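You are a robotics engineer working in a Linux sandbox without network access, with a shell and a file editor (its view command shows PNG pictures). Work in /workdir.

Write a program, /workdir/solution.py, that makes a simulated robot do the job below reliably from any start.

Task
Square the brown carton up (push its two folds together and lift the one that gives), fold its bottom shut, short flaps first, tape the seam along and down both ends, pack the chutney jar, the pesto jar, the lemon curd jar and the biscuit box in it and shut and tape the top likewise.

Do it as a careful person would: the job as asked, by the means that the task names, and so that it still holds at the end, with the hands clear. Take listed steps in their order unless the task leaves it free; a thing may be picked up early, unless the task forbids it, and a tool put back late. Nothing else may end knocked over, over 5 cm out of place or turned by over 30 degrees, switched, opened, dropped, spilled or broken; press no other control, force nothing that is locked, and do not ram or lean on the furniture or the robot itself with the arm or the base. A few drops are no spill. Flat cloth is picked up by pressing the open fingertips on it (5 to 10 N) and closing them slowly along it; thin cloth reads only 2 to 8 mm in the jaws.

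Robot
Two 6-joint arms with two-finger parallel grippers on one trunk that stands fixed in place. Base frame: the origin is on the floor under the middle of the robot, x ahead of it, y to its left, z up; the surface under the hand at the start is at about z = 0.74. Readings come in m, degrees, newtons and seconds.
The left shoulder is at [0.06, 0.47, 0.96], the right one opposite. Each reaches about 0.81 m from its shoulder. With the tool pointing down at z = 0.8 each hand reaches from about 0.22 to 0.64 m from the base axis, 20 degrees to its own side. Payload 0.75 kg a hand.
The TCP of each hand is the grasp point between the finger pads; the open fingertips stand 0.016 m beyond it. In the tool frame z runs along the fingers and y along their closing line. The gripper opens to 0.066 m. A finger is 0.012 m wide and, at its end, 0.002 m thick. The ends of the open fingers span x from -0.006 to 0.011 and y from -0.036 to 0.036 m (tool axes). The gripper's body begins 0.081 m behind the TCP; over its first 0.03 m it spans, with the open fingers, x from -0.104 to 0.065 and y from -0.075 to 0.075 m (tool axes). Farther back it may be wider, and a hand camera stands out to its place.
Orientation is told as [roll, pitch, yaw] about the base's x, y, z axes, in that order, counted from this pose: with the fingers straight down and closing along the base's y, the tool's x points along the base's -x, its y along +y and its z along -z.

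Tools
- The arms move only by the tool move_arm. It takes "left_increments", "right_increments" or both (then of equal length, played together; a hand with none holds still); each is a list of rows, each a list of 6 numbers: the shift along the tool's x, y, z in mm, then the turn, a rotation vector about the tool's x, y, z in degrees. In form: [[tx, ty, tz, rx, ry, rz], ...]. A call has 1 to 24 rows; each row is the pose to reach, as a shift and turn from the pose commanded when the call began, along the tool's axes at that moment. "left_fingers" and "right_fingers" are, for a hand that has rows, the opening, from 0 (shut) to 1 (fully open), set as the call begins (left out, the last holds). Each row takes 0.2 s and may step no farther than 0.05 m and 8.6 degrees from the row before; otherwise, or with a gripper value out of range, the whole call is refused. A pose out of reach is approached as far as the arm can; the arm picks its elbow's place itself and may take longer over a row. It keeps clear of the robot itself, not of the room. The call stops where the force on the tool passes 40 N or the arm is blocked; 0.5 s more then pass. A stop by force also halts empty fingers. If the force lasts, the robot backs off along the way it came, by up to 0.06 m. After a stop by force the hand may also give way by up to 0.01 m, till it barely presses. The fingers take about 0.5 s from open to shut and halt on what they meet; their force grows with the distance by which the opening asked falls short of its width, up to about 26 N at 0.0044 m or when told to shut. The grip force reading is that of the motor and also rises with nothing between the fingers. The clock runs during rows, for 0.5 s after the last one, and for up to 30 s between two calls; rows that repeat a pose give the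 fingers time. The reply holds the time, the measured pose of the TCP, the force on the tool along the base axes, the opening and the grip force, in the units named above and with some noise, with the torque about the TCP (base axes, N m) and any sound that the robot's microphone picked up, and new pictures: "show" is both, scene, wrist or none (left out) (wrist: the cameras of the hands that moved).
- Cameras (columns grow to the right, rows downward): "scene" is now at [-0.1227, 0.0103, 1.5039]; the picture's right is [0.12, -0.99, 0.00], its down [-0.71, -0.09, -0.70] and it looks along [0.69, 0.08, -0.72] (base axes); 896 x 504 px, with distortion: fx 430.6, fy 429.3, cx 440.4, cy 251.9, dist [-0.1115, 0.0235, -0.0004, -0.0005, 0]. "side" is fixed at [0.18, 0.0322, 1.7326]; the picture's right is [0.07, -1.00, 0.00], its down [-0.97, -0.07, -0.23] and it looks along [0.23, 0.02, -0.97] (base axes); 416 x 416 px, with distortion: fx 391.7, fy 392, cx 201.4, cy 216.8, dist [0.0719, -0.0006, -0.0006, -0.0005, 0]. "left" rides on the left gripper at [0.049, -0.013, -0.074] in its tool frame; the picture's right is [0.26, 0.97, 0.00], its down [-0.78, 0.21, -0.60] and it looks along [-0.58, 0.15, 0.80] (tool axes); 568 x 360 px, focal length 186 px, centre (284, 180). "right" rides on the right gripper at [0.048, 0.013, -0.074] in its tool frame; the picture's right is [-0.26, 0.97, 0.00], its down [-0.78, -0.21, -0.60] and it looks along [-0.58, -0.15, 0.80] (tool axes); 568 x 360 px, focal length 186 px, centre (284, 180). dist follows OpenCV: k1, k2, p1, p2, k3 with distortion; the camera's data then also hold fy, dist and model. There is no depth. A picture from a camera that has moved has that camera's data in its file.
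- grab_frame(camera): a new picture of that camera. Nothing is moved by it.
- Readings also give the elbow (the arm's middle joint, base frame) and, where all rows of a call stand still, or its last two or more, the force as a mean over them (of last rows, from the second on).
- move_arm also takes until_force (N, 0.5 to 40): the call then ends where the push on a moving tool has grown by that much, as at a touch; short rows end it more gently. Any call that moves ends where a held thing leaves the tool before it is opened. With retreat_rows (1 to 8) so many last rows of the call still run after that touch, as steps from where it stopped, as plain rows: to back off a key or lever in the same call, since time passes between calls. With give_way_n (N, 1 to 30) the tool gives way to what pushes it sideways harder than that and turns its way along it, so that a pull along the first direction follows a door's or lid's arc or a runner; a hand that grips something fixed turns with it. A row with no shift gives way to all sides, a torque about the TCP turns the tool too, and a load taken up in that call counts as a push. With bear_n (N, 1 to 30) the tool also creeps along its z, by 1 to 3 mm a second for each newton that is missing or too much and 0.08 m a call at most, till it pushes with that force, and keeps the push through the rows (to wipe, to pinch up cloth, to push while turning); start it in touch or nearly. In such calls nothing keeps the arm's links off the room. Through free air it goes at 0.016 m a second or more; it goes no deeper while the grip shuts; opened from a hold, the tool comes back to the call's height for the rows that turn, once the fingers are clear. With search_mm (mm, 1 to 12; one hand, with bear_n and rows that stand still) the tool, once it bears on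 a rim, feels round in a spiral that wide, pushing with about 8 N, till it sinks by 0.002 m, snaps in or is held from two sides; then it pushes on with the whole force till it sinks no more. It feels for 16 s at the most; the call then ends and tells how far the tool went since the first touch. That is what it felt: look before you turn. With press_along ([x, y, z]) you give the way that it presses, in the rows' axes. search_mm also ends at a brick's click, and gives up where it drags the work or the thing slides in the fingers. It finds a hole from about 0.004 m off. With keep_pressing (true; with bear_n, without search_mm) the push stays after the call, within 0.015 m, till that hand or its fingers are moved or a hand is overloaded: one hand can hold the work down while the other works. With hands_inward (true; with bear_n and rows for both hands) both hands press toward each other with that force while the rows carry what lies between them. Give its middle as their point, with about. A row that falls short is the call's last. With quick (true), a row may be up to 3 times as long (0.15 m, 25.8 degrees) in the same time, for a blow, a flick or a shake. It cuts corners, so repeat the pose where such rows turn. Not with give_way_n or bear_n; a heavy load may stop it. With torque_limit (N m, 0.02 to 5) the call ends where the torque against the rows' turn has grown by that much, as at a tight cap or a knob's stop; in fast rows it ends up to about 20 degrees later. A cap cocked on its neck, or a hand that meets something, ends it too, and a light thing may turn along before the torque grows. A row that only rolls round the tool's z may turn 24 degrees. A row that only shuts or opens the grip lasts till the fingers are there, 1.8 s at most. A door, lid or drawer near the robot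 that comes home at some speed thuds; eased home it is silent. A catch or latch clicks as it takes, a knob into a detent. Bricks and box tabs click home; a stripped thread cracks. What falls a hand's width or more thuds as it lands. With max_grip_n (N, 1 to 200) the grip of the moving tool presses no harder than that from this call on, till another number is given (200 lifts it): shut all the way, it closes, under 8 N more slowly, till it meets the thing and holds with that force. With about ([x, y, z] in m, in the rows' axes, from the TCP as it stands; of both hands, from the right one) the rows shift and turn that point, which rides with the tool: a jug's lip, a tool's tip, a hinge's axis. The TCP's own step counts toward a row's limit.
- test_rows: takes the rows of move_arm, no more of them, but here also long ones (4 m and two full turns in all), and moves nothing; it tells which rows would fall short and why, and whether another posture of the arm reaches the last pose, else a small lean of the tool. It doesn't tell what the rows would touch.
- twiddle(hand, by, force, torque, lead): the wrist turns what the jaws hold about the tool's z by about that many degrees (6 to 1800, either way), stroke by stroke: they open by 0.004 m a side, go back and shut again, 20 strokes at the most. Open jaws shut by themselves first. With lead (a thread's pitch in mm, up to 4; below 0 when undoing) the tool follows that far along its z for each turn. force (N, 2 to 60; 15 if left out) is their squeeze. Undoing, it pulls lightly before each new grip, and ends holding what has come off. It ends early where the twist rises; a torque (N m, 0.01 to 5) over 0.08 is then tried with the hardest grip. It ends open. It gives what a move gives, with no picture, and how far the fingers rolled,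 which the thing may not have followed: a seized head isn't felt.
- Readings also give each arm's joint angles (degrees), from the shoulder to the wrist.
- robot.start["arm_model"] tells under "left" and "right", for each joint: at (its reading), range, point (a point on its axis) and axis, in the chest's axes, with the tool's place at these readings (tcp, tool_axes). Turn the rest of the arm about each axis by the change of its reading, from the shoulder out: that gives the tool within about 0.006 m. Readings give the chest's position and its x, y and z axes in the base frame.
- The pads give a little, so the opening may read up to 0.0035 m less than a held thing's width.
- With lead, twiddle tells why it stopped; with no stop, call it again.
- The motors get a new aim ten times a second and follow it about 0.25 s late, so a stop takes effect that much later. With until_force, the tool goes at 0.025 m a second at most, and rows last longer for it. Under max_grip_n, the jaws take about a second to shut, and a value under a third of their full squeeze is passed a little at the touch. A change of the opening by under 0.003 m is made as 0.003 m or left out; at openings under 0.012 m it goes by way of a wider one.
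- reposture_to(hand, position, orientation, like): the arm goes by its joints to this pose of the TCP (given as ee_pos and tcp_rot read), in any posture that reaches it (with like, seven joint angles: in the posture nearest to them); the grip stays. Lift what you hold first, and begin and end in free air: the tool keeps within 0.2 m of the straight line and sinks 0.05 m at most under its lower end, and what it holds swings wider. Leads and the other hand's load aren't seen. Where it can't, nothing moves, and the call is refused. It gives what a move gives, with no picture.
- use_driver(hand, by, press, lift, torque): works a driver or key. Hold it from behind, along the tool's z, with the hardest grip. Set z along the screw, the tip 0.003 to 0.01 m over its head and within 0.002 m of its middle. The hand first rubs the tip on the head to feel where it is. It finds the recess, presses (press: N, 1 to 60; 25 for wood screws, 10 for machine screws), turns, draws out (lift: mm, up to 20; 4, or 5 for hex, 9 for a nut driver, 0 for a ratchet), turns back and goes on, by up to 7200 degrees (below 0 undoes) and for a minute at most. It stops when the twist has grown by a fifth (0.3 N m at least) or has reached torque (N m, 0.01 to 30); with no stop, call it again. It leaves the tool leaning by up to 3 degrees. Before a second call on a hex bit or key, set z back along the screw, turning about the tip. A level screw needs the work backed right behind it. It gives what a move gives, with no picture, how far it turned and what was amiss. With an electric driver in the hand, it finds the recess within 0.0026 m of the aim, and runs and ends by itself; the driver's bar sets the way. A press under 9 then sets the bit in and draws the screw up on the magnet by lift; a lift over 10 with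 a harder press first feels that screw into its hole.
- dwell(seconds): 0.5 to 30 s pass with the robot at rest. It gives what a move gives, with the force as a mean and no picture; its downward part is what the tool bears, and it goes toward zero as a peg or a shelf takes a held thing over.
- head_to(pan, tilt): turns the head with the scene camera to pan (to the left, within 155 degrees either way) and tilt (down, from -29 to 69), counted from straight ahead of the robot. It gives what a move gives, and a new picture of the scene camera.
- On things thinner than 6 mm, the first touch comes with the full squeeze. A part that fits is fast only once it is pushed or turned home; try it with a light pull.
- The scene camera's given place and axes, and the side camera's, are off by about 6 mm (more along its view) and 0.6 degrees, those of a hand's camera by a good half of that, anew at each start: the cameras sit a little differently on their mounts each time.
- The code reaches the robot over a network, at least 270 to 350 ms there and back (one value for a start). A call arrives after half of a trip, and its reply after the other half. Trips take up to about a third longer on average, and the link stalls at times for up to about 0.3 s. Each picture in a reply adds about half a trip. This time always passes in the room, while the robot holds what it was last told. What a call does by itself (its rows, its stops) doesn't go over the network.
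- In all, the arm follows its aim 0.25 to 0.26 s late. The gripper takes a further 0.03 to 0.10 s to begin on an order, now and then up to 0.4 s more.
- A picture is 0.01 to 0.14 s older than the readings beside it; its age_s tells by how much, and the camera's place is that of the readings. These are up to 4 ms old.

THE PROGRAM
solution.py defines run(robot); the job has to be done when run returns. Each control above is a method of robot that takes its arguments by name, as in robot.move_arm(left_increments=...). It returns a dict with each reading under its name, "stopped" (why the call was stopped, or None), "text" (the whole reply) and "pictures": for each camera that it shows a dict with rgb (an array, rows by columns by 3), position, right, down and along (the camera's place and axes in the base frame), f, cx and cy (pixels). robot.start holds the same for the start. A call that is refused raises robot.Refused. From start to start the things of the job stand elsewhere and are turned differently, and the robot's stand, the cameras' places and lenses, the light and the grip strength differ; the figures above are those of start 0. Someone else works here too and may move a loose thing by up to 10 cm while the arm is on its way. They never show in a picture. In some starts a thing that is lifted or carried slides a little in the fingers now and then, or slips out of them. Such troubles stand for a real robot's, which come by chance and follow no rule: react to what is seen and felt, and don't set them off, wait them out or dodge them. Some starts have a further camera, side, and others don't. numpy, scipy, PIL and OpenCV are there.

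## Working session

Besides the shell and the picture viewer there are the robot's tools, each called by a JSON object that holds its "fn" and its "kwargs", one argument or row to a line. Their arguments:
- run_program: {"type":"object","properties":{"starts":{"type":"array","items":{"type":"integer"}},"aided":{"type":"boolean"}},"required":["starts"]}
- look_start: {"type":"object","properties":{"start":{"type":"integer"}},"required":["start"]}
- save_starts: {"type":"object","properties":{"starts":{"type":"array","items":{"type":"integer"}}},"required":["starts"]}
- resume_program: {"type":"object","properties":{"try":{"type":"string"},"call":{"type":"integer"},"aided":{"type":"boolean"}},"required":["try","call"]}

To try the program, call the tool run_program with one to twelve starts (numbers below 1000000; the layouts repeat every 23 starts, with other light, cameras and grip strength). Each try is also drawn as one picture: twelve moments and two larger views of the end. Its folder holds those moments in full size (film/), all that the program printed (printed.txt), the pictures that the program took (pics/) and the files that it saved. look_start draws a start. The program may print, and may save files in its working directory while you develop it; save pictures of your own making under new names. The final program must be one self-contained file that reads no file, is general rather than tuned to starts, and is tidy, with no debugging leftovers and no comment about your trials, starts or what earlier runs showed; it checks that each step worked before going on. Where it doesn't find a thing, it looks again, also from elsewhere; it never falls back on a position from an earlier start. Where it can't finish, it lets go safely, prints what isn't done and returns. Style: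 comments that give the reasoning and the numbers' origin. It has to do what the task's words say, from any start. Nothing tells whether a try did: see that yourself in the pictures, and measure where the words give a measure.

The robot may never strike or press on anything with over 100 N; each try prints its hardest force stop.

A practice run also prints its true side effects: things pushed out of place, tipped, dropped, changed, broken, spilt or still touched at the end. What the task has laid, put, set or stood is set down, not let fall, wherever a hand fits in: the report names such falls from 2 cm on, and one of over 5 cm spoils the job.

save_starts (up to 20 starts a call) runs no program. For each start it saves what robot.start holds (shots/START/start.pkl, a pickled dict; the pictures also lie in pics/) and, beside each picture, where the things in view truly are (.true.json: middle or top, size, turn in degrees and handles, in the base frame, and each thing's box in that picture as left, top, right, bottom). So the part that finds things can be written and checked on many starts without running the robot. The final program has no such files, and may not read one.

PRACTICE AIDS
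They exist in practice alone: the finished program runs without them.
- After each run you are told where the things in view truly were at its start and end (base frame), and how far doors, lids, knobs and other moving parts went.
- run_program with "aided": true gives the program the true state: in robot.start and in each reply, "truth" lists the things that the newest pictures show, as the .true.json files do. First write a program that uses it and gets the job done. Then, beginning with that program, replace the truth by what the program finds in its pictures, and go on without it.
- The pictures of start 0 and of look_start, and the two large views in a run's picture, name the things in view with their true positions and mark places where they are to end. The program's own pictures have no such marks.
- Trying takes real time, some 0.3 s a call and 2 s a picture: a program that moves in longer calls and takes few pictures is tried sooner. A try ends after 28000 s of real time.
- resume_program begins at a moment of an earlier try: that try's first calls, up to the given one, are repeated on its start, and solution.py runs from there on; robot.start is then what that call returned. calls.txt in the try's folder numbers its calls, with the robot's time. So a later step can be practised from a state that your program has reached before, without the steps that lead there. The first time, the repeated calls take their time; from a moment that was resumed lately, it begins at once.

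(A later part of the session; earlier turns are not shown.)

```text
truly, at the end (base frame, m): brown carton middle [0.399, -0.052, 0.792], turned -33.0 degrees; chutney jar middle [0.418, -0.138, 0.782], turned -143.0 degrees; brown carton inside top [0.358, -0.116, 0.748], turned -33.0 degrees; pesto jar middle [0.355, -0.159, 0.781], turned 164.0 degrees; lemon curd jar middle [0.293, -0.119, 0.782], turned 174.0 degrees; biscuit box middle [0.363, -0.078, 0.776], turned -120.0 degrees; brown carton back top flap middle [0.342, -0.152, 0.843], turned to 90.2 degrees (shut 90.0, open 0.0); brown carton right top flap middle [0.413, -0.153, 0.839], turned to 90.0 degrees (shut 90.0, open 0.0); brown carton back wall middle [0.322, -0.184, 0.792], turned to 92.5 degrees (shut 90.0, open 0.0); brown carton left top flap middle [0.307, -0.082, 0.839], turned to 90.0 degrees (shut 90.0, open 0.0); brown carton front top flap middle [0.378, -0.084, 0.843], turned to 90.3 degrees (shut 90.0, open 0.0); brown carton left wall middle [0.274, -0.063, 0.792], turned to 87.5 degrees (shut 90.0, open 0.0); brown carton back bottom flap middle [0.342, -0.152, 0.742], turned to 90.0 degrees (shut 90.0, open 0.0); brown carton left bottom flap middle [0.307, -0.082, 0.745], turned to 89.7 degrees (shut 90.0, open 0.0); brown carton front bottom flap middle [0.378, -0.084, 0.742], turned to 90.0 degrees (shut 90.0, open 0.0)
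truly, parts that move: brown carton front bottom flap turns from 90 (shut) to 0 (open) degrees: 0 at the start, -55.8 to 90.3 on the way, 90 at the end; brown carton left bottom flap turns from 90 (shut) to 0 (open) degrees: 0 at the start, -1.1 to 97.3 on the way, 89.7 at the end; brown carton back bottom flap turns from 90 (shut) to 0 (open) degrees: 0 at the start, -14.3 to 90.3 on the way, 90 at the end; brown carton left wall turns from 90 (shut) to 0 (open) degrees: 2 at the start, 2 to 135 on the way, 87.5 at the end; brown carton back wall turns from 90 (shut) to 0 (open) degrees: 178 at the start, 45 to 178 on the way, 92.5 at the end; brown carton left top flap turns from 90 (shut) to 0 (open) degrees: 0 at the start, -30.8 to 107.6 on the way, 90 at the end; brown carton front top flap turns from 90 (shut) to 0 (open) degrees: 0 at the start, -45.4 to 90.3 on the way, 90.3 at the end; brown carton back top flap turns from 90 (shut) to 0 (open) degrees: 0 at the start, -47.1 to 90.3 on the way, 90.2 at the end
The carton is packed, shut and taped.

start 260: the program ran to its end; ended at 1331 s after 709 calls; force stops 0; side effects: none; picture: runs/143_start260/film.png
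truly, at the start (base frame, m): chutney jar middle [0.46, 0.131, 0.778], turned -90.0 degrees; brown carton inside top [0.426, -0.19, 0.818], turned -85.0 degrees; pesto jar middle [0.539, 0.142, 0.778], turned -81.0 degrees; lemon curd jar middle [0.619, 0.154, 0.778], turned -72.0 degrees; biscuit box middle [0.698, 0.165, 0.774], turned -82.0 degrees; brown carton left bottom flap middle [0.384, -0.169, 0.748], turned to 0.0 degrees (shut 90.0, open 0.0); brown carton front bottom flap middle [0.382, -0.194, 0.742], turned to 0.0 degrees (shut 90.0, open 0.0); brown carton left wall middle [0.468, -0.161, 0.748], turned to 2.0 degrees (shut 90.0, open 0.0); brown carton back bottom flap middle [0.394, -0.343, 0.751], turned to 0.0 degrees (shut 90.0, open 0.0); brown carton left top flap middle [0.553, -0.154, 0.748], turned to 0.0 degrees (shut 90.0, open 0.0); brown carton back wall middle [0.483, -0.336, 0.751], turned to 178.0 degrees (shut 90.0, open 0.0); brown carton front top flap middle [0.559, -0.179, 0.742], turned to 0.0 degrees (shut 90.0, open 0.0); yellow napkin middle [0.521, 0.449, 0.742], its own corners [[0.7, 0.273, 0.74], [0.701, 0.626, 0.74], [0.34, 0.623, 0.74], [0.34, 0.274, 0.74]], 100% lying open; brown carton back top flap middle [0.571, -0.328, 0.751], turned to 0.0 degrees (shut 90.0, open 0.0)
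truly, at the end (base frame, m): brown carton middle [0.397, -0.049, 0.792], turned -32.0 degrees; chutney jar middle [0.421, -0.135, 0.782], turned -108.0 degrees; brown carton inside top [0.356, -0.114, 0.748], turned -32.0 degrees; pesto jar middle [0.357, -0.154, 0.781], turned 176.0 degrees; lemon curd jar middle [0.297, -0.117, 0.782], turned -178.0 degrees; biscuit box middle [0.361, -0.072, 0.777], turned -120.0 degrees; brown carton back top flap middle [0.341, -0.15, 0.843], turned to 90.2 degrees (shut 90.0, open 0.0); brown carton right top flap middle [0.412, -0.151, 0.839], turned to 90.0 degrees (shut 90.0, open 0.0); brown carton back wall middle [0.321, -0.183, 0.792], turned to 92.5 degrees (shut 90.0, open 0.0); brown carton left top flap middle [0.306, -0.081, 0.839], turned to 90.0 degrees (shut 90.0, open 0.0); brown carton front top flap middle [0.377, -0.081, 0.843], turned to 90.3 degrees (shut 90.0, open 0.0); brown carton right wall middle [0.445, -0.17, 0.792], turned to 87.5 degrees (shut 90.0, open 0.0); brown carton left wall middle [0.272, -0.062, 0.792], turned to 87.5 degrees (shut 90.0, open 0.0); brown carton back bottom flap middle [0.341, -0.15, 0.742], turned to 90.0 degrees (shut 90.0, open 0.0); brown carton left bottom flap middle [0.306, -0.081, 0.745], turned to 89.7 degrees (shut 90.0, open 0.0); brown carton front bottom flap middle [0.377, -0.081, 0.742], turned to 90.0 degrees (shut 90.0, open 0.0)
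truly, parts that move: brown carton left bottom flap turns from 90 (shut) to 0 (open) degrees: 0 at the start, -2.1 to 98.9 on the way, 89.7 at the end; brown carton front bottom flap turns from 90 (shut) to 0 (open) degrees: 0 at the start, -54.2 to 90.3 on the way, 90 at the end; brown carton left wall turns from 90 (shut) to 0 (open) degrees: 2 at the start, 2 to 135 on the way, 87.5 at the end; brown carton back bottom flap turns from 90 (shut) to 0 (open) degrees: 0 at the start, -14.3 to 90.3 on the way, 90 at the end; brown carton left top flap turns from 90 (shut) to 0 (open) degrees: 0 at the start, -30.8 to 106.6 on the way, 90 at the end; brown carton back wall turns from 90 (shut) to 0 (open) degrees: 178 at the start, 45 to 178 on the way, 92.5 at the end; brown carton front top flap turns from 90 (shut) to 0 (open) degrees: 0 at the start, -49.9 to 90.3 on the way, 90.3 at the end; brown carton back top flap turns from 90 (shut) to 0 (open) degrees: 0 at the start, -50.2 to 90.3 on the way, 90.2 at the end
The carton is packed, shut and taped.

start 261: the program ran to its end; ended at 1266 s after 696 calls; force stops 0; side effects: none; picture: runs/143_start261/film.png
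truly, at the start (base frame, m): brown carton middle [0.437, -0.096, 0.742], turned -58.0 degrees; chutney jar middle [0.369, 0.169, 0.778], turned -85.0 degrees; brown carton inside top [0.399, -0.12, 0.818], turned -58.0 degrees; pesto jar middle [0.447, 0.188, 0.778], turned -76.0 degrees; lemon curd jar middle [0.525, 0.206, 0.778], turned -67.0 degrees; biscuit box middle [0.603, 0.224, 0.774], turned -77.0 degrees; pantry tray middle [0.494, 0.199, 0.746], turned -77.0 degrees; brown carton left bottom flap middle [0.351, -0.12, 0.748], turned to 0.0 degrees (shut 90.0, open 0.0); brown carton front bottom flap middle [0.361, -0.143, 0.742], turned to 0.0 degrees (shut 90.0, open 0.0); brown carton left wall middle [0.423, -0.075, 0.748], turned to 2.0 degrees (shut 90.0, open 0.0); brown carton left top flap middle [0.496, -0.03, 0.748], turned to 0.0 degrees (shut 90.0, open 0.0); brown carton back bottom flap middle [0.44, -0.271, 0.751], turned to 0.0 degrees (shut 90.0, open 0.0); brown carton front top flap middle [0.512, -0.05, 0.742], turned to 0.0 degrees (shut 90.0, open 0.0); brown carton back wall middle [0.516, -0.224, 0.751], turned to 178.0 degrees (shut 90.0, open 0.0); yellow napkin middle [0.471, 0.499, 0.742], its own corners [[0.65, 0.323, 0.74], [0.651, 0.676, 0.74], [0.29, 0.673, 0.74], [0.29, 0.324, 0.74]], 100% lying open; brown carton back top flap middle [0.591, -0.177, 0.751], turned to 0.0 degrees (shut 90.0, open 0.0)
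truly, at the end (base frame, m): brown carton middle [0.374, -0.05, 0.792], turned -32.0 degrees; chutney jar middle [0.394, -0.134, 0.782], turned -123.0 degrees; brown carton inside top [0.333, -0.115, 0.748], turned -32.0 degrees; pesto jar middle [0.331, -0.157, 0.78], turned -176.0 degrees; lemon curd jar middle [0.268, -0.117, 0.782], turned -173.0 degrees; biscuit box middle [0.335, -0.08, 0.777], turned -120.0 degrees; brown carton back top flap middle [0.318, -0.151, 0.843], turned to 90.2 degrees (shut 90.0, open 0.0); brown carton right top flap middle [0.389, -0.152, 0.839], turned to 90.0 degrees (shut 90.0, open 0.0); brown carton back wall middle [0.298, -0.183, 0.792], turned to 92.5 degrees (shut 90.0, open 0.0); brown carton left top flap middle [0.283, -0.082, 0.839], turned to 90.0 degrees (shut 90.0, open 0.0); brown carton front top flap middle [0.354, -0.082, 0.843], turned to 90.3 degrees (shut 90.0, open 0.0); brown carton right wall middle [0.422, -0.171, 0.792], turned to 87.5 degrees (shut 90.0, open 0.0); brown carton left wall middle [0.25, -0.063, 0.792], turned to 87.5 degrees (shut 90.0, open 0.0); brown carton back bottom flap middle [0.318, -0.151, 0.742], turned to 90.0 degrees (shut 90.0, open 0.0); brown carton left bottom flap middle [0.283, -0.082, 0.745], turned to 89.7 degrees (shut 90.0, open 0.0); brown carton front bottom flap middle [0.354, -0.082, 0.742], turned to 90.0 degrees (shut 90.0, open 0.0)
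truly, parts that move: brown carton left bottom flap turns from 90 (shut) to 0 (open) degrees: 0 at the start, -1.6 to 98 on the way, 89.7 at the end; brown carton front bottom flap turns from 90 (shut) to 0 (open) degrees: 0 at the start, -55.8 to 90.3 on the way, 90 at the end; brown carton left wall turns from 90 (shut) to 0 (open) degrees: 2 at the start, 2 to 135 on the way, 87.5 at the end; brown carton left top flap turns from 90 (shut) to 0 (open) degrees: 0 at the start, -28 to 105.2 on the way, 90 at the end; brown carton back bottom flap turns from 90 (shut) to 0 (open) degrees: 0 at the start, -14.2 to 90.3 on the way, 90 at the end; brown carton front top flap turns from 90 (shut) to 0 (open) degrees: 0 at the start, -50.1 to 90.3 on the way, 90.3 at the end; brown carton back wall turns from 90 (shut) to 0 (open) degrees: 178 at the start, 45 to 178 on the way, 92.5 at the end; brown carton back top flap turns from 90 (shut) to 0 (open) degrees: 0 at the start, -50.3 to 90.3 on the way, 90.2 at the end
The carton is packed, shut and taped.

start 262: the program ran to its end; ended at 864 s after 574 calls; force stops 0; side effects: none; picture: runs/143_start262/film.png
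truly, at the start (base frame, m): chutney jar middle [0.39, 0.106, 0.778], turned -92.0 degrees; brown carton inside top [0.483, -0.125, 0.818], turned -117.0 degrees; pesto jar middle [0.469, 0.115, 0.778], turned -83.0 degrees; lemon curd jar middle [0.549, 0.123, 0.778], turned -74.0 degrees; biscuit box middle [0.628, 0.132, 0.774], turned -84.0 degrees; brown carton back bottom flap middle [0.375, -0.238, 0.751], turned to 0.0 degrees (shut 90.0, open 0.0); brown carton front bottom flap middle [0.444, -0.105, 0.742], turned to 0.0 degrees (shut 90.0, open 0.0); brown carton left bottom flap middle [0.459, -0.084, 0.748], turned to 0.0 degrees (shut 90.0, open 0.0); brown carton back wall middle [0.454, -0.279, 0.751], turned to 178.0 degrees (shut 90.0, open 0.0); brown carton left wall middle [0.535, -0.123, 0.748], turned to 2.0 degrees (shut 90.0, open 0.0); pantry tray middle [0.517, 0.12, 0.746], turned -84.0 degrees; brown carton back top flap middle [0.533, -0.319, 0.751], turned to 0.0 degrees (shut 90.0, open 0.0); brown carton left top flap middle [0.61, -0.162, 0.748], turned to 0.0 degrees (shut 90.0, open 0.0); brown carton front top flap middle [0.602, -0.186, 0.742], turned to 0.0 degrees (shut 90.0, open 0.0)
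truly, at the end (base frame, m): brown carton middle [0.303, -0.043, 0.866], turned -144.0 degrees; chutney jar middle [0.39, 0.106, 0.778], turned -92.0 degrees; brown carton inside top [0.348, -0.105, 0.911], turned -144.0 degrees; pesto jar middle [0.469, 0.115, 0.778], turned -83.0 degrees; lemon curd jar middle [0.549, 0.123, 0.778], turned -74.0 degrees; biscuit box middle [0.628, 0.132, 0.774], turned -84.0 degrees; brown carton back bottom flap middle [0.353, -0.188, 0.955], turned to -0.4 degrees (shut 90.0, open 0.0); brown carton right bottom flap middle [0.251, -0.173, 0.951], turned to 9.5 degrees (shut 90.0, open 0.0); brown carton back wall middle [0.353, -0.188, 0.866], turned to 107.2 degrees (shut 90.0, open 0.0); brown carton right wall middle [0.245, -0.175, 0.866], turned to 72.8 degrees (shut 90.0, open 0.0); brown carton left bottom flap middle [0.398, -0.061, 0.949], turned to 20.1 degrees (shut 90.0, open 0.0); brown carton front bottom flap middle [0.295, -0.033, 0.953], turned to -19.0 degrees (shut 90.0, open 0.0); brown carton right top flap middle [0.245, -0.175, 0.782], turned to 0.6 degrees (shut 90.0, open 0.0); brown carton back top flap middle [0.353, -0.188, 0.778], turned to 0.1 degrees (shut 90.0, open 0.0); brown carton left wall middle [0.411, -0.057, 0.866], turned to 72.8 degrees (shut 90.0, open 0.0); brown carton front top flap middle [0.303, -0.044, 0.778], turned to 1.0 degrees (shut 90.0, open 0.0)
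truly, parts that move: brown carton back bottom flap turns from 90 (shut) to 0 (open) degrees: 0 at the start, -13.7 to 0 on the way, -0.4 at the end; brown carton front bottom flap turns from 90 (shut) to 0 (open) degrees: 0 at the start, -55.9 to 0.6 on the way, -19 at the end; brown carton left bottom flap turns from 90 (shut) to 0 (open) degrees: 0 at the start, -0.6 to 50.3 on the way, 20.1 at the end; brown carton back wall turns from 90 (shut) to 0 (open) degrees: 178 at the start, 45 to 178 on the way, 107.2 at the end; brown carton left wall turns from 90 (shut) to 0 (open) degrees: 2 at the start, 2 to 135 on the way, 72.8 at the end; brown carton back top flap turns from 90 (shut) to 0 (open) degrees: 0 at the start, -0.8 to 4.9 on the way, 0.1 at the end; brown carton left top flap turns from 90 (shut) to 0 (open) degrees: 0 at the start, -1.2 to 0 on the way, -1.1 at the end; brown carton front top flap turns from 90 (shut) to 0 (open) degrees: 0 at the start, -6.7 to 1.9 on the way, 1 at the end
While shutting and taping the bottom: the left arm cannot reach [ 0.222 -0.238  0.971].
While shutting and taping the bottom: the left hand does not get hold of the tube's flap.
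While shutting and taping the bottom: the left hand does not get hold of the tube's flap.
While shutting and taping the bottom: the left hand does not get hold of the tube's flap.
While shutting and taping the bottom: the left hand does not get hold of the tube's flap.
While shutting and taping the bottom: the left hand does not get hold of the tube's flap.
Not done: shutting and taping the bottom, turning the carton upright, spreading the top flaps, packing, shutting and taping the top.

start 263: the program ran to its end; ended at 1338 s after 713 calls; force stops 0; side effects: none; picture: runs/143_start263/film.png
truly, at the start (base frame, m): brown carton middle [0.502, -0.125, 0.742], turned -86.0 degrees; chutney jar middle [0.419, 0.081, 0.778], turned -93.0 degrees; brown carton inside top [0.458, -0.129, 0.818], turned -86.0 degrees; pesto jar middle [0.498, 0.088, 0.778], turned -84.0 degrees; lemon curd jar middle [0.578, 0.096, 0.778], turned -75.0 degrees; biscuit box middle [0.658, 0.103, 0.774], turned -85.0 degrees; pantry tray middle [0.546, 0.093, 0.746], turned -85.0 degrees; brown carton left bottom flap middle [0.416, -0.107, 0.748], turned to 0.0 degrees (shut 90.0, open 0.0); brown carton front bottom flap middle [0.414, -0.132, 0.742], turned to 0.0 degrees (shut 90.0, open 0.0); brown carton back bottom flap middle [0.425, -0.281, 0.751], turned to 0.0 degrees (shut 90.0, open 0.0); brown carton left wall middle [0.5, -0.1, 0.748], turned to 2.0 degrees (shut 90.0, open 0.0); brown carton back wall middle [0.513, -0.275, 0.751], turned to 178.0 degrees (shut 90.0, open 0.0); yellow napkin middle [0.521, 0.449, 0.742], its own corners [[0.7, 0.273, 0.74], [0.701, 0.626, 0.74], [0.34, 0.623, 0.74], [0.34, 0.274, 0.74]], 100% lying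 open; brown carton left top flap middle [0.585, -0.094, 0.748], turned to 0.0 degrees (shut 90.0, open 0.0); brown carton front top flap middle [0.591, -0.119, 0.742], turned to 0.0 degrees (shut 90.0, open 0.0); brown carton back top flap middle [0.602, -0.268, 0.751], turned to 0.0 degrees (shut 90.0, open 0.0)
truly, at the end (base frame, m): brown carton middle [0.4, -0.048, 0.792], turned -32.0 degrees; chutney jar middle [0.422, -0.134, 0.782], turned -97.0 degrees; pesto jar middle [0.359, -0.159, 0.781], turned -176.0 degrees; lemon curd jar middle [0.298, -0.117, 0.782], turned -176.0 degrees; biscuit box middle [0.36, -0.082, 0.776], turned -121.0 degrees; brown carton back top flap middle [0.344, -0.149, 0.843], turned to 90.2 degrees (shut 90.0, open 0.0); brown carton right top flap middle [0.414, -0.15, 0.839], turned to 90.0 degrees (shut 90.0, open 0.0); brown carton back wall middle [0.323, -0.181, 0.792], turned to 92.6 degrees (shut 90.0, open 0.0); brown carton left top flap middle [0.308, -0.079, 0.839], turned to 90.0 degrees (shut 90.0, open 0.0); brown carton front top flap middle [0.379, -0.08, 0.843], turned to 90.3 degrees (shut 90.0, open 0.0); brown carton left wall middle [0.275, -0.06, 0.792], turned to 87.4 degrees (shut 90.0, open 0.0); brown carton back bottom flap middle [0.344, -0.149, 0.742], turned to 90.0 degrees (shut 90.0, open 0.0); brown carton left bottom flap middle [0.308, -0.079, 0.745], turned to 89.7 degrees (shut 90.0, open 0.0); yellow napkin middle [0.521, 0.449, 0.742], its own corners [[0.7, 0.273, 0.74], [0.701, 0.626, 0.74], [0.34, 0.623, 0.74], [0.34, 0.274, 0.74]], 100% lying open
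truly, parts that move: brown carton left bottom flap turns from 90 (shut) to 0 (open) degrees: 0 at the start, -1.2 to 95.1 on the way, 89.7 at the end; brown carton front bottom flap turns from 90 (shut) to 0 (open) degrees: 0 at the start, -53.6 to 90.3 on the way, 90 at the end; brown carton back bottom flap turns from 90 (shut) to 0 (open) degrees: 0 at the start, -15 to 90.3 on the way, 90 at the end; brown carton left wall turns from 90 (shut) to 0 (open) degrees: 2 at the start, 2 to 135 on the way, 87.4 at the end; brown carton back wall turns from 90 (shut) to 0 (open) degrees: 178 at the start, 45 to 178 on the way, 92.6 at the end; brown carton left top flap turns from 90 (shut) to 0 (open) degrees: 0 at the start, -30.9 to 106.6 on the way, 90 at the end; brown carton front top flap turns from 90 (shut) to 0 (open) degrees: 0 at the start, -45.7 to 90.3 on the way, 90.3 at the end; brown carton back top flap turns from 90 (shut) to 0 (open) degrees: 0 at the start, -46.1 to 90.3 on the way, 90.2 at the end
The carton is packed, shut and taped.

start 264: the program ran to its end; ended at 1436 s after 789 calls; force stops 0; side effects: none; picture: runs/143_start264/film.png
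truly, at the start (base frame, m): brown carton middle [0.383, -0.242, 0.742], turned -79.0 degrees; chutney jar middle [0.519, 0.029, 0.778], turned 49.0 degrees; brown carton inside top [0.339, -0.25, 0.818], turned -79.0 degrees; pesto jar middle [0.452, 0.073, 0.778], turned 58.0 degrees; lemon curd jar middle [0.385, 0.117, 0.778], turned 67.0 degrees; biscuit box middle [0.319, 0.161, 0.774], turned 57.0 degrees; pantry tray middle [0.412, 0.1, 0.746], turned 57.0 degrees; brown carton left wall middle [0.378, -0.217, 0.748], turned to 2.0 degrees (shut 90.0, open 0.0); brown carton back wall middle [0.41, -0.389, 0.751], turned to 178.0 degrees (shut 90.0, open 0.0); brown carton left top flap middle [0.462, -0.202, 0.748], turned to 0.0 degrees (shut 90.0, open 0.0); brown carton front top flap middle [0.47, -0.226, 0.742], turned to 0.0 degrees (shut 90.0, open 0.0); brown carton left bottom flap middle [0.295, -0.233, 0.748], turned to 0.0 degrees (shut 90.0, open 0.0); brown carton front bottom flap middle [0.296, -0.258, 0.742], turned to 0.0 degrees (shut 90.0, open 0.0); brown carton back top flap middle [0.498, -0.373, 0.751], turned to 0.0 degrees (shut 90.0, open 0.0); brown carton back bottom flap middle [0.323, -0.406, 0.751], turned to 0.0 degrees (shut 90.0, open 0.0); red tape gun middle [0.468, -0.591, 0.769], turned 21.0 degrees
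truly, at the end (base frame, m): brown carton middle [0.374, -0.055, 0.792], turned -33.0 degrees; chutney jar middle [0.269, -0.123, 0.782], turned 7.0 degrees; brown carton inside top [0.332, -0.119, 0.748], turned -33.0 degrees; pesto jar middle [0.332, -0.162, 0.781], turned 7.0 degrees; lemon curd jar middle [0.399, -0.141, 0.782], turned 64.0 degrees; biscuit box middle [0.339, -0.085, 0.776], turned 59.0 degrees; brown carton back top flap middle [0.316, -0.155, 0.843], turned to 90.2 degrees (shut 90.0, open 0.0); brown carton right top flap middle [0.387, -0.157, 0.839], turned to 90.0 degrees (shut 90.0, open 0.0); brown carton back wall middle [0.296, -0.187, 0.792], turned to 92.5 degrees (shut 90.0, open 0.0); brown carton front top flap middle [0.353, -0.087, 0.843], turned to 90.3 degrees (shut 90.0, open 0.0); brown carton left top flap middle [0.282, -0.085, 0.839], turned to 90.0 degrees (shut 90.0, open 0.0); brown carton left wall middle [0.249, -0.066, 0.792], turned to 87.5 degrees (shut 90.0, open 0.0); brown carton back bottom flap middle [0.316, -0.155, 0.742], turned to 90.0 degrees (shut 90.0, open 0.0); brown carton left bottom flap middle [0.282, -0.085, 0.745], turned to 89.7 degrees (shut 90.0, open 0.0); brown carton front bottom flap middle [0.353, -0.087, 0.742], turned to 90.0 degrees (shut 90.0, open 0.0); pantry tray middle [0.412, 0.1, 0.746], turned 56.0 degrees
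truly, parts that move: brown carton left wall turns from 90 (shut) to 0 (open) degrees: 2 at the start, 2 to 135 on the way, 87.5 at the end; brown carton back wall turns from 90 (shut) to 0 (open) degrees: 178 at the start, 45 to 178 on the way, 92.5 at the end; brown carton left top flap turns from 90 (shut) to 0 (open) degrees: 0 at the start, -30.2 to 103.6 on the way, 90 at the end; brown carton front top flap turns from 90 (shut) to 0 (open) degrees: 0 at the start, -47.6 to 90.3 on the way, 90.3 at the end; brown carton left bottom flap turns from 90 (shut) to 0 (open) degrees: 0 at the start, -1 to 96.6 on the way, 89.7 at the end; brown carton front bottom flap turns from 90 (shut) to 0 (open) degrees: 0 at the start, -52.5 to 90.3 on the way, 90 at the end; brown carton back top flap turns from 90 (shut) to 0 (open) degrees: 0 at the start, -42.8 to 90.3 on the way, 90.2 at the end; brown carton back bottom flap turns from 90 (shut) to 0 (open) degrees: 0 at the start, -14.2 to 90.3 on the way, 90 at the end
The carton is packed, shut and taped.

start 265: the program ran to its end; ended at 1305 s after 695 calls; force stops 0; side effects: none; picture: runs/143_start265/film.png
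truly, at the start (base frame, m): chutney jar middle [0.617, 0.203, 0.778], turned 83.0 degrees; brown carton inside top [0.423, -0.075, 0.818], turned -79.0 degrees; pesto jar middle [0.537, 0.201, 0.778], turned 92.0 degrees; lemon curd jar middle [0.457, 0.2, 0.778], turned 101.0 degrees; biscuit box middle [0.377, 0.198, 0.774], turned 91.0 degrees; brown carton left bottom flap middle [0.379, -0.058, 0.748], turned to 0.0 degrees (shut 90.0, open 0.0); brown carton front bottom flap middle [0.38, -0.084, 0.742], turned to 0.0 degrees (shut 90.0, open 0.0); brown carton left wall middle [0.462, -0.042, 0.748], turned to 2.0 degrees (shut 90.0, open 0.0); brown carton back bottom flap middle [0.409, -0.231, 0.751], turned to 0.0 degrees (shut 90.0, open 0.0); brown carton back wall middle [0.496, -0.213, 0.751], turned to 178.0 degrees (shut 90.0, open 0.0); pantry tray middle [0.489, 0.2, 0.746], turned 91.0 degrees; brown carton left top flap middle [0.545, -0.025, 0.748], turned to 0.0 degrees (shut 90.0, open 0.0); brown carton front top flap middle [0.554, -0.049, 0.742], turned to 0.0 degrees (shut 90.0, open 0.0); brown carton back top flap middle [0.583, -0.196, 0.751], turned to 0.0 degrees (shut 90.0, open 0.0)
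truly, at the end (base frame, m): brown carton middle [0.372, -0.054, 0.792], turned -32.0 degrees; chutney jar middle [0.271, -0.115, 0.782], turned -25.0 degrees; brown carton inside top [0.331, -0.119, 0.748], turned -32.0 degrees; pesto jar middle [0.332, -0.16, 0.781], turned -16.0 degrees; lemon curd jar middle [0.394, -0.137, 0.782], turned 55.0 degrees; biscuit box middle [0.337, -0.083, 0.776], turned 59.0 degrees; brown carton back top flap middle [0.316, -0.155, 0.843], turned to 90.2 degrees (shut 90.0, open 0.0); brown carton right top flap middle [0.387, -0.156, 0.839], turned to 90.0 degrees (shut 90.0, open 0.0); brown carton back wall middle [0.295, -0.187, 0.792], turned to 92.5 degrees (shut 90.0, open 0.0); brown carton left top flap middle [0.281, -0.086, 0.839], turned to 90.0 degrees (shut 90.0, open 0.0); brown carton front top flap middle [0.352, -0.087, 0.843], turned to 90.3 degrees (shut 90.0, open 0.0); brown carton right wall middle [0.42, -0.175, 0.792], turned to 87.5 degrees (shut 90.0, open 0.0); brown carton left wall middle [0.248, -0.067, 0.792], turned to 87.5 degrees (shut 90.0, open 0.0); brown carton back bottom flap middle [0.316, -0.155, 0.742], turned to 90.0 degrees (shut 90.0, open 0.0); brown carton left bottom flap middle [0.281, -0.086, 0.745], turned to 89.7 degrees (shut 90.0, open 0.0); brown carton front bottom flap middle [0.352, -0.087, 0.742], turned to 90.0 degrees (shut 90.0, open 0.0)
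truly, parts that move: brown carton left bottom flap turns from 90 (shut) to 0 (open) degrees: 0 at the start, -0.4 to 96 on the way, 89.7 at the end; brown carton front bottom flap turns from 90 (shut) to 0 (open) degrees: 0 at the start, -51.4 to 90.3 on the way, 90 at the end; brown carton left wall turns from 90 (shut) to 0 (open) degrees: 2 at the start, 2 to 135 on the way, 87.5 at the end; brown carton back bottom flap turns from 90 (shut) to 0 (open) degrees: 0 at the start, -16 to 90.3 on the way, 90 at the end; brown carton back wall turns from 90 (shut) to 0 (open) degrees: 178 at the start, 45 to 178 on the way, 92.5 at the end; brown carton left top flap turns from 90 (shut) to 0 (open) degrees: 0 at the start, -30.3 to 107.3 on the way, 90 at the end; brown carton front top flap turns from 90 (shut) to 0 (open) degrees: 0 at the start, -46.6 to 90.3 on the way, 90.3 at the end; brown carton back top flap turns from 90 (shut) to 0 (open) degrees: 0 at the start, -47.2 to 90.3 on the way, 90.2 at the end
The carton is packed, shut and taped.
```

```bash
cd /workdir; cat src/d_square.py | sed -n 1,400p
```

```text
# ----------------------------------------------------------------------------
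# Squaring the carton.  It comes flat with its bottom flaps toward the robot.  `origin` is on the table under
# the middle of its lower long wall, and `across` runs from its left fold to its right one.
# ----------------------------------------------------------------------------
def flat_frame(carton):
    return flat(carton.wall(LEFT)[0]) + Z * TABLE, unit(flat(carton.along))


def footprint(origin, across, spare=0.0):
    up = np.cross(Z, across) * (HEIGHT / 2 + FLAP)
    start, end = origin - across * LENGTH / 2, origin + across * (LENGTH / 2 + WIDTH + spare)
    return rim(np.array([start - up, start + up, end + up, end - up]))


def corner_at(point, toward, tilt):
    """The shut, leaning hand with the upper corner of its 12 mm wide fingertips at `point`."""
    axes = leaning(toward, tilt)
    return tips_at(point + axes[:, 0] * 0.006, axes)


def beside_folds(body, origin, across, gap, height):
    """The push only buckles the carton where it acts on the creases themselves, 3.5 and 9 mm above the table.

    A fingertip that stands on the table meets them with its upper corner when it leans by 15 and by 42 degrees.
    """
    return {body.left: corner_at(origin - across * (LENGTH / 2 + gap) + Z * (height + 0.003), across, 15),
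            body.right: corner_at(origin + across * (LENGTH / 2 + WIDTH + gap) + Z * (height + 0.008), -across, 42)}


def in_fold(crease, across, angle):
    """The right hand with its fingertip's corner in the notch of the fold, which turns half as fast as the
    wall that rises from `crease`; and the way from there to the other fold.
    """
    wall = turn(np.cross(across, Z), angle) @ across * WIDTH
    return corner_at(crease + wall, -across, np.interp(angle, (20, 50, 90), (42, 25, 3))), -unit(across * LENGTH + wall)


def opening(stop, crease, across):
    """Left pose, right pose, way to push and the tube, stage by stage; the left fingertips begin at `stop`.

    The creases spring back by 50 degrees, so the tube is opened to 80 to stay open at 30.  The rising left
    wall would meet the left hand's camera: that hand leans away, a little sideways to keep its wrist bent.
    Meanwhile the tube is handed to the right, so that it does not lean over the tray, and turned to where
    the right wrist stays bent when it takes the flap.  It trails the fingertips by some 15 mm.
    """
    for angle, aside, lean, share in ((46, 0.01, 15, 0), (50, 0.04, 22, 0.5), (62, 0.06, 33, 1), (82, 0.07, 42, 1),
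                                      (62, 0.06, 33, 1), (48, 0.05, 22, 1), (32, 0.04, 15, 1)):
        swing = turn(Z, (-72 - bearing(across)) * share)
        way, tips = swing @ across, stop + across * aside
        axes = tool_axes(way * np.tan(np.radians(lean)) + np.cross(way, Z) * (lean - 15) / 90 - Z, -way)
        there = tips + swing @ (crease - stop)
        yield tips_at(tips, axes), *in_fold(there, way, angle), lying(there - way * (LENGTH / 2 + 0.015), way, 28)


def roof_grasp(carton, back, lift, dip):
    """The right hand at the lying tube's upper bottom flap, its fingers `dip` degrees below level.

    Dipped like the forearm, by about 50 degrees, they swerve to the right to keep the wrist bent.
    """
    across = unit(flat(carton.along))
    up = np.cross(Z, across)
    point = carton.crease(RIGHT)[0] + across * 0.02 - up * (0.05 + back) + Z * lift
    return point, turn(Z, np.interp(dip, (30, 50), (0, -22))) @ tool_axes(turn(across, -dip) @ up, across)


# There is no room behind the flap for a straight way in: the lower finger swings under its edge.
ROOF_WAY = (0.035, 0.03, 50), (0.018, 0.005, 40), (0, 0, 28)


def squaring_place(job):
    """Where, between tray and tape gun, the hands have the most room for squaring the carton."""
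    body, obstacles = job.body, job.obstacles()

    def margins(origin, across):
        outline = footprint(origin, across)
        yield min(distance(outline, obstacles), 0.64 - outline[:, 0].max(), origin[0] - across[0] * 0.12 - job.edge)
        for arm, pose in beside_folds(body, origin, across, 0.018, 0).items():
            yield leeway(arm, pose, obstacles)
        stages = list(opening(origin - across * LENGTH / 2, origin + across * LENGTH / 2, across))
        for stage in ROOF_WAY[-2:]:
            yield leeway(body.right, roof_grasp(stages[-1][3], *stage), obstacles)
        for pose, *_ in stages[3::3]:
            yield leeway(body.left, pose, obstacles) + 0.005

    best = -1, None
    for x, y, yaw in itertools.product(np.arange(0.35, 0.47, 0.015), np.arange(-0.2, 0.04, 0.015), range(-105, -44, 5)):
        place, cost, merit = (vec(x, y, TABLE), heading(yaw)), 0.05 * np.hypot(x - 0.39, y + 0.1) + 0.0001 * abs(yaw + 70), 1
        for margin in margins(*place):
            merit = min(merit, min(margin, 0.03) - cost)
            if merit < best[0]:
                break
        else:
            best = merit, place
    return best[1]


def pads(spots, origin, across, height=0.0):
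    """The open hands on {arm: (across, up)} of the flat carton.  Fingertips only grip within 15 degrees of upright."""
    poses = {}
    for arm, (right, up) in spots.items():
        spot = origin + across * right + np.cross(Z, across) * up + Z * height
        poses[arm] = tips_at(spot, leaning(unit(flat(spot - arm.shoulder)), 12 if arm.name == "left" else 4))
    return poses


def plan_drag(job, start, goal):
    """Where the hands press on the flat carton, and the way they slide it by, between the tray and the tape gun."""
    body, obstacles = job.body, job.obstacles()
    farthest = max(0.64, footprint(*start)[:, 0].max()) + 0.01
    choices = [{body.left: (-0.055, up), body.right: (0.19, 0)} for up in (0, -0.04, -0.08, 0.04, 0.08)]

    def clearance(frame):
        outline = footprint(*frame)
        return min(distance(outline, obstacles), farthest - outline[:, 0].max(), 0.02)

    def reach(spots, frame):
        return min(leeway(arm, pose, obstacles) for arm, pose in pads(spots, *frame, 0.02).items())

    def route(bulge, late):
        """Poses about the carton's middle, with a bulge in the way and the turn made early or late."""
        ends = [origin + across * WIDTH / 2 for origin, across in (start, goal)]
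        for share in np.linspace(0, 1, 9):
            across = heading(bearing(start[1]) + wrap(bearing(goal[1]) - bearing(start[1])) * share ** late)
            yield ends[0] + (ends[1] - ends[0]) * share + bulge * np.sin(share * np.pi) - across * WIDTH / 2, across

    ways = [list(route(vec(x, y, 0), late)) for x in (0, -0.03) for y in (0, 0.03, -0.03) for late in (1, 0.4, 2.5)]
    for way, spots in itertools.product(sorted(ways, key=lambda way: -sum(map(clearance, way))), choices):
        if all(reach(spots, frame) > 0.005 for frame in way):
            return spots, way
    # One hand cannot turn the carton; it only brings it to where the other one reaches.
    frames = [(start[0] + vec(x, y, 0), start[1]) for x in np.arange(0.02, -0.15, -0.02) for y in np.arange(-0.02, 0.2, 0.02)]
    end = max(frames, key=lambda frame: min(clearance(frame), frame[0][0] - job.edge - 0.04,
                                            max(reach(spots, frame) for spots in choices[::2]))
              - 0.02 * np.linalg.norm(frame[0] - goal[0]))
    return {body.right: (WIDTH / 2, 0)}, [start, end]


def drag_flat(job, goal, tolerance):
    """Slide the flat carton under the fingertips till no point of it is farther from its goal than `tolerance`."""
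    body = job.body
    for _ in range(8):
        start = flat_frame(job.locate(FLAT))
        if np.linalg.norm(footprint(*start) - footprint(*goal), axis=1).max() < tolerance:
            return
        hands, way = plan_drag(job, start, goal)
        body.travel(pads(hands, *start, 0.11), fingers=dict.fromkeys(hands, 1))
        body.place(pads(hands, *start, 0.035))
        if np.linalg.norm(flat_frame(job.locate(FLAT))[0] - start[0]) < 0.015:  # still where it was
            body.move(pads(hands, *start, 0.026))
            body.feel(dict.fromkeys(hands, -Z), 0.04, lag=0.0025, step=0.003)
            heights = {arm: arm.goal[0][2] - pose[0][2] for arm, pose in pads(hands, *start).items()}
            body.move({arm: [pads(hands, *frame, heights[arm])[arm] for frame in way[1:]] for arm in hands},
                      step=0.012, swing=3)
            for _ in range(2):  # the soft arms trail by a centimetre and more
                body.move({arm: arm.shifted(flat(pose[0] - arm.pose[0])) for arm, pose in pads(hands, *way[-1]).items()},
                          step=0.012)
            body.move({arm: (arm.pose[0] + Z * 0.01, arm.goal[1]) for arm in hands})
            job.carton = lying(*way[-1])
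        body.move({arm: arm.shifted(Z * 0.1) for arm in hands})
        body.travel(dict.fromkeys(hands, PARKED))
        tolerance += 0.002
    raise Failed("the flat carton does not follow the hands")


def pop_open(job, attempt):
    """Push the two folds together and lift the right one till the tube pops open, then open it wide.

    Each attempt pushes harder, and every other one a millimetre higher on the fold.  A tube that has once
    popped stays ajar.
    """
    body = job.body
    left, right = body.arms
    origin, across = flat_frame(job.carton)
    ajar = job.carton.corner if job.carton.corner > 7 else None

    def hands(height):
        poses = beside_folds(body, origin, across, 0.014, height)
        if ajar:
            poses[right] = in_fold(origin + across * (LENGTH / 2 + 0.014) + Z * (height - 0.004), across, ajar)[0]
        return poses

    body.travel(hands(0.12), fingers={left: 0, right: 0})
    body.place(hands(0.03))
    if np.linalg.norm(flat_frame(job.locate(LYING))[0] - origin) > 0.006:
        return
    body.place(hands(0.01))
    body.feel({left: -Z} if ajar else {left: -Z, right: -Z}, 0.03, lag=0.003, step=0.003)
    body.move({left: (flat(left.goal[0]) + Z * (left.pose[0][2] - 0.004), left.goal[1]),
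               right: (flat(right.goal[0]) + Z * (right.pose[0][2] + attempt % 2 * 0.001), right.goal[1])})
    if right.force[2] > 5:  # still pressed on the table, the leaning fingertips would dig in
        body.move({right: right.shifted(Z * 0.0005)})
    if not body.feel({right: -across}, 0.11, lag=0.006 if ajar else 0.014, step=0.007):  # the left arm yields by 3 cm
        return
    right.goal = right.pose[0], right.goal[1]
    crease = right.tips - right.goal[1][:, 0] * 0.006 - turn(np.cross(across, Z), ajar or 2) @ across * WIDTH
    # It buckles at 15 to 20 N.  At 44 degrees the fold of a carton that is still flat lies 23 mm outside the arc.
    most = 0.056 * STIFFNESS[0] / np.linalg.norm(flat(right.tips - right.shoulder)) ** 2  # 60 mm of lag count as blocked
    for angle, force in ((2, 6), (6, 12), (10, 18), (14, 21), (21, 12), (32, 7), (44, 6))[5 if ajar else 0:]:
        pose, way = in_fold(crease, across, angle)
        body.move({right: pose}, push={right: way * min(force * (1 + attempt / 20), most)}, step=0.01, rest=1)
        if abs(right.lag @ across) > 0.012:
            body.move({right: in_fold(crease + across * 0.012, across, ajar or 2)[0]}, push={right: 0 * Z}, step=0.01)
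            return
    job.carton = job.carton.changed(changes(corner=12))
    # Pushed along the table, the left fingertips would dig in.
    body.move({left: (left.pose[0] + Z * 0.005, left.goal[1])})
    for stop, pose, way, job.carton in opening(left.goal[0] + left.goal[1][:, 2] * TIP, crease, across):
        body.move({left: stop, right: pose}, push={right: way * 6}, step=0.012, swing=4)
    body.move({}, push={right: 0 * Z})


def open_tube(job):
    """From the flat carton to a tube that lies open by about 30 degrees."""
    body = job.body
    left, right = body.arms
    place = squaring_place(job)
    for attempt in range(6):
        if job.locate(LYING).corner > 23:
            return
        if job.carton.corner < 7:
            body.travel({right: PARKED})
            job.carton = lying(*flat_frame(job.carton))
            drag_flat(job, place, 0.014)
        with contextlib.suppress(Stopped):
            pop_open(job, attempt)
        across = flat_frame(job.carton)[1]
        body.move({right: [right.shifted(across * 0.015), right.shifted(across * 0.015 + Z * 0.1)],
                   left: [left.shifted(Z * 0.03 - across * 0.015), left.shifted(Z * 0.15 - across * 0.03)]},
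                  push={right: 0 * Z})
        body.travel({left: PARKED})
    raise Failed("the carton does not pop open")


def holds_card(arm):
    """A 3.5 mm board reads 2 to 4 mm in the jaws."""
    return 0.0013 < arm.gap < 0.007


def pinch(crease, outward, angle, back):
    """The hand that holds a flap by its free edge, `angle` degrees inward from upright."""
    flap = turn(np.cross(outward, Z), angle) @ Z
    return crease + flap * 0.05, tool_axes(-flap, back)


def long_flaps(body, place, yaw, corner, spreads=(0, 0)):
    """Both hands' poses on the long flaps of a tube that hangs 2 cm above `place`.

    They hold toward opposite corners, so that bringing them together squares the tube.
    """
    centre, along = place + Z * (FLAP + HEIGHT + 0.02), heading(yaw)
    side, half = np.cross(Z, along), heading(yaw + corner) * WIDTH / 2
    return {body.left: pinch(centre - half - along * 0.04, -side, -spreads[0], along),
            body.right: pinch(centre + half + along * 0.02, side, -spreads[1], along)}


def push_ahead(job):
    """Push the lying tube on, by its upper flap's edge, till the hand fits between it and the robot's platform."""
    body, right, tube = job.body, job.body.right, job.carton
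    for ahead in np.arange(0, 0.1, 0.004):
        if leeway(right, roof_grasp(tube.but(centre=tube.centre + X * ahead), *ROOF_WAY[-1]), NOTHING) > 0.006:
            break
    if ahead:
        across = unit(flat(tube.along))
        back = np.cross(across, Z)
        # The two fingers straddle the tube's centre of gravity, which is 66 mm left of the flap's middle.
        point, axes = tips_at(tube.crease(RIGHT)[0] + back * (FLAP + 0.02) - across * 0.055 - Z * 0.012, tool_axes(-Z, back))
        body.travel({right: (point + Z * 0.06, axes)}, fingers={right: 0.8})
        body.place({right: (point, axes)}, step=0.015)
        body.move({right: (point + X * (ahead + 0.022), axes)}, step=0.008)
        body.move({right: [right.shifted(back * 0.01), right.shifted(back * 0.01 + Z * 0.08)]}, step=0.015)
        job.carton = tube.but(centre=tube.centre + X * ahead)


def lift_tube(job, place):
    """Take the lying tube by its upper bottom flap and let it hang bottom up."""
    body, right = job.body, job.body.right
    push_ahead(job)
    for _ in range(3):
        body.move({right: roof_grasp(job.carton, 0.03, 0.11, 75)}, fingers={right: 0.65})
        tube = job.locate(LYING)
        way = [roof_grasp(tube, *stage) for stage in ROOF_WAY]
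        body.place({right: way[0]}, step=0.02, swing=4)
        body.place({right: way[1:]}, step=0.012, swing=4)
        body.grip({right: 0})
        if holds_card(right):
            break
        body.grip({right: 0.65})
        body.move({right: way[1::-1]}, step=0.012, swing=4)
    else:
        raise Failed("the right hand does not get hold of the tube's flap")
    job.aloft = right,
    # Turning about the level long edge keeps the tube's weight from shearing it.
    hung = long_flaps(body, place + vec(-0.035, -0.05, 0), -112, tube.corner)[right]
    body.place({right: [roof_grasp(tube, -0.01, 0.07, 32), roof_grasp(tube, -0.02, 0.135, 50),
                        roof_grasp(tube, -0.02, 0.18, 90), hung]}, step=0.015, swing=4)
    job.locate(HANGING, guess=tube.carried(roof_grasp(tube, 0, 0, 0), right.pose))


def lift_standing_tube(job, place):
    """Take a tube that already stands, but askew, by its right flap."""
    body, right = job.body, job.body.right
    tube = take_flaps(job, {right: lambda carton: nip(carton, RIGHT, carton.upper[RIGHT], carton.along, 0, 0.02)})
    job.aloft, start = (right,), right.pose
    hung = long_flaps(body, place + vec(-0.02, -0.02, 0), np.interp(tube.corner, (30, 90), (-115, -155)), tube.corner)[right]
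    body.place({right: [right.shifted(Z * 0.02), hung]}, step=0.012, swing=4)
    job.locate(HANGING, guess=tube.carried(start, right.pose))


def bend_square(job, place):
    """The left hand takes the other long flap, both bend the hanging tube square, and the right sets it down."""
    body, left = job.body, job.body.left
    for aside in (0.003, 0.009, -0.002):
        # Wider open or farther in, the inner finger would land on the short flap, which is 28 mm away.
        along = unit(flat(job.carton.along))
        outward = np.cross(along, Z)
        point, axes = pinch(job.carton.crease(LEFT)[0] - along * 0.04 + outward * aside, outward, 0, along)
        body.travel({left: (point + Z * 0.06 + Y * 0.02, axes)}, fingers={left: 0.42})
        body.place({left: (point + Z * 0.045, axes)})
        body.move({left: (point, axes)}, step=0.015)
        body.grip({left: 0})
        if holds_card(left) and left.lag[2] > -0.008:
            break
        body.grip({left: 0.42})
        body.move({left: left.shifted(Z * 0.07)})
        job.locate(HANGING, left)
    else:
        raise Failed("the left hand does not get hold of the tube's flap")
    # The creases spring back by about 47 degrees: bent to their limit of 135 they leave the tube square.
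    # A crease is stiff till it has once been bent by 20 degrees.  The left flap is loosened here, for a
    # push to fold it later; the right one stays stiff, for the short flaps to square the tube against.
    for x, y, yaw, corner, spreads in (
            (-0.025, -0.03, -135, 60, (5, 5)), (-0.015, 0, -160, 90, (20, 5)), (-0.015, 0.01, -178, 112, (40, 5)),
            (-0.015, 0.01, -180, 118, (68, 5)), (-0.015, 0.01, -177, 148, (52, 5)), (-0.015, 0.01, -175, 122, (30, 5)),
            (-0.025, 0.02, -172, 104, (-8, 6))):
        if corner > min(job.carton.corner, 89):
            body.move(long_flaps(body, place + vec(x, y, 0), yaw, corner, spreads), step=0.01, swing=4)
    body.grip({left: 0.7})
    body.move({left: left.shifted(Z * 0.05 + Y * 0.03)})
    body.travel({left: PARKED})


def set_down(job, place):
    """The right hand, which holds the right long flap, stands the tube on `place`."""
    body, right = job.body, job.body.right
    over = long_flaps(body, place, bearing(TAPING), 90)[right]
    body.place({right: over}, step=0.01, swing=4)
    stood = standing(place, TAPING).but(upper=np.maximum(job.carton.upper, 0))
    tube = job.locate(HANGING, guess=stood.changed(changes(height=0.02)))
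    body.move({right: right.shifted(flat(place - tube.centre) - Z * 0.008)}, step=0.01)
    body.feel({right: -Z}, 0.025, lag=0.002, step=0.003)
    job.aloft = ()
    body.grip({right: 0.7})
    body.move({right: right.shifted(Z * 0.06)})
    job.locate(STANDING, guess=stood.but(corner=tube.corner))


def sight_flat(job, view):
    """Seek the flat carton all over the table."""
    carton, shares = job.eyes.fit(view.search(lying(vec(0.46, -0.08, 0), -Y), 120, 60), FLAT, [view])
    job.carton = carton if shares[0] > 0.6 else None
    return job.carton


def get_ready(job):
    """Find the things, bring the flat carton between the hands and calibrate on it."""
    body = job.body
    for arm in body.arms:
        body.reposture(arm, ASIDE)
    body.call("head_to", pan=-5, tilt=52)  # the head then stays, so that its camera's calibration holds
    job.survey()
    job.seek("carton", lambda view: sight_flat(job, view), body.right, vec(0.45, -0.15, 0))
    drag_flat(job, squaring_place(job), 0.04)
    calibrate(job)
    job.survey()


def bottom_up(job):
    """The carton as it is to stand while its bottom is shut."""
    return standing(job.free_place(0.365, -0.09, TAPING, 0.08, 0.03), TAPING)


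def astray(carton, goal):
    return max(np.linalg.norm(flat(carton.crease(end)[0] - goal.crease(end)[0])) for end in (NEAR, FAR))


def square_up(job):
    """Make a square tube of the carton and stand it bottom up."""
    place = flat(bottom_up(job).centre) + Z * TABLE
    bending = vec(0.345, place[1] + 0.01, TABLE)
    if job.carton.up[2] < 0.5:
        open_tube(job)
        lift_tube(job, bending)
    else:
        lift_standing_tube(job, bending)
    if job.carton.upper[FAR] < 30:  # folded short flaps would be in the way
        bend_square(job, bending)
    set_down(job, place)
    if abs(job.carton.corner - 90) > 15:
```

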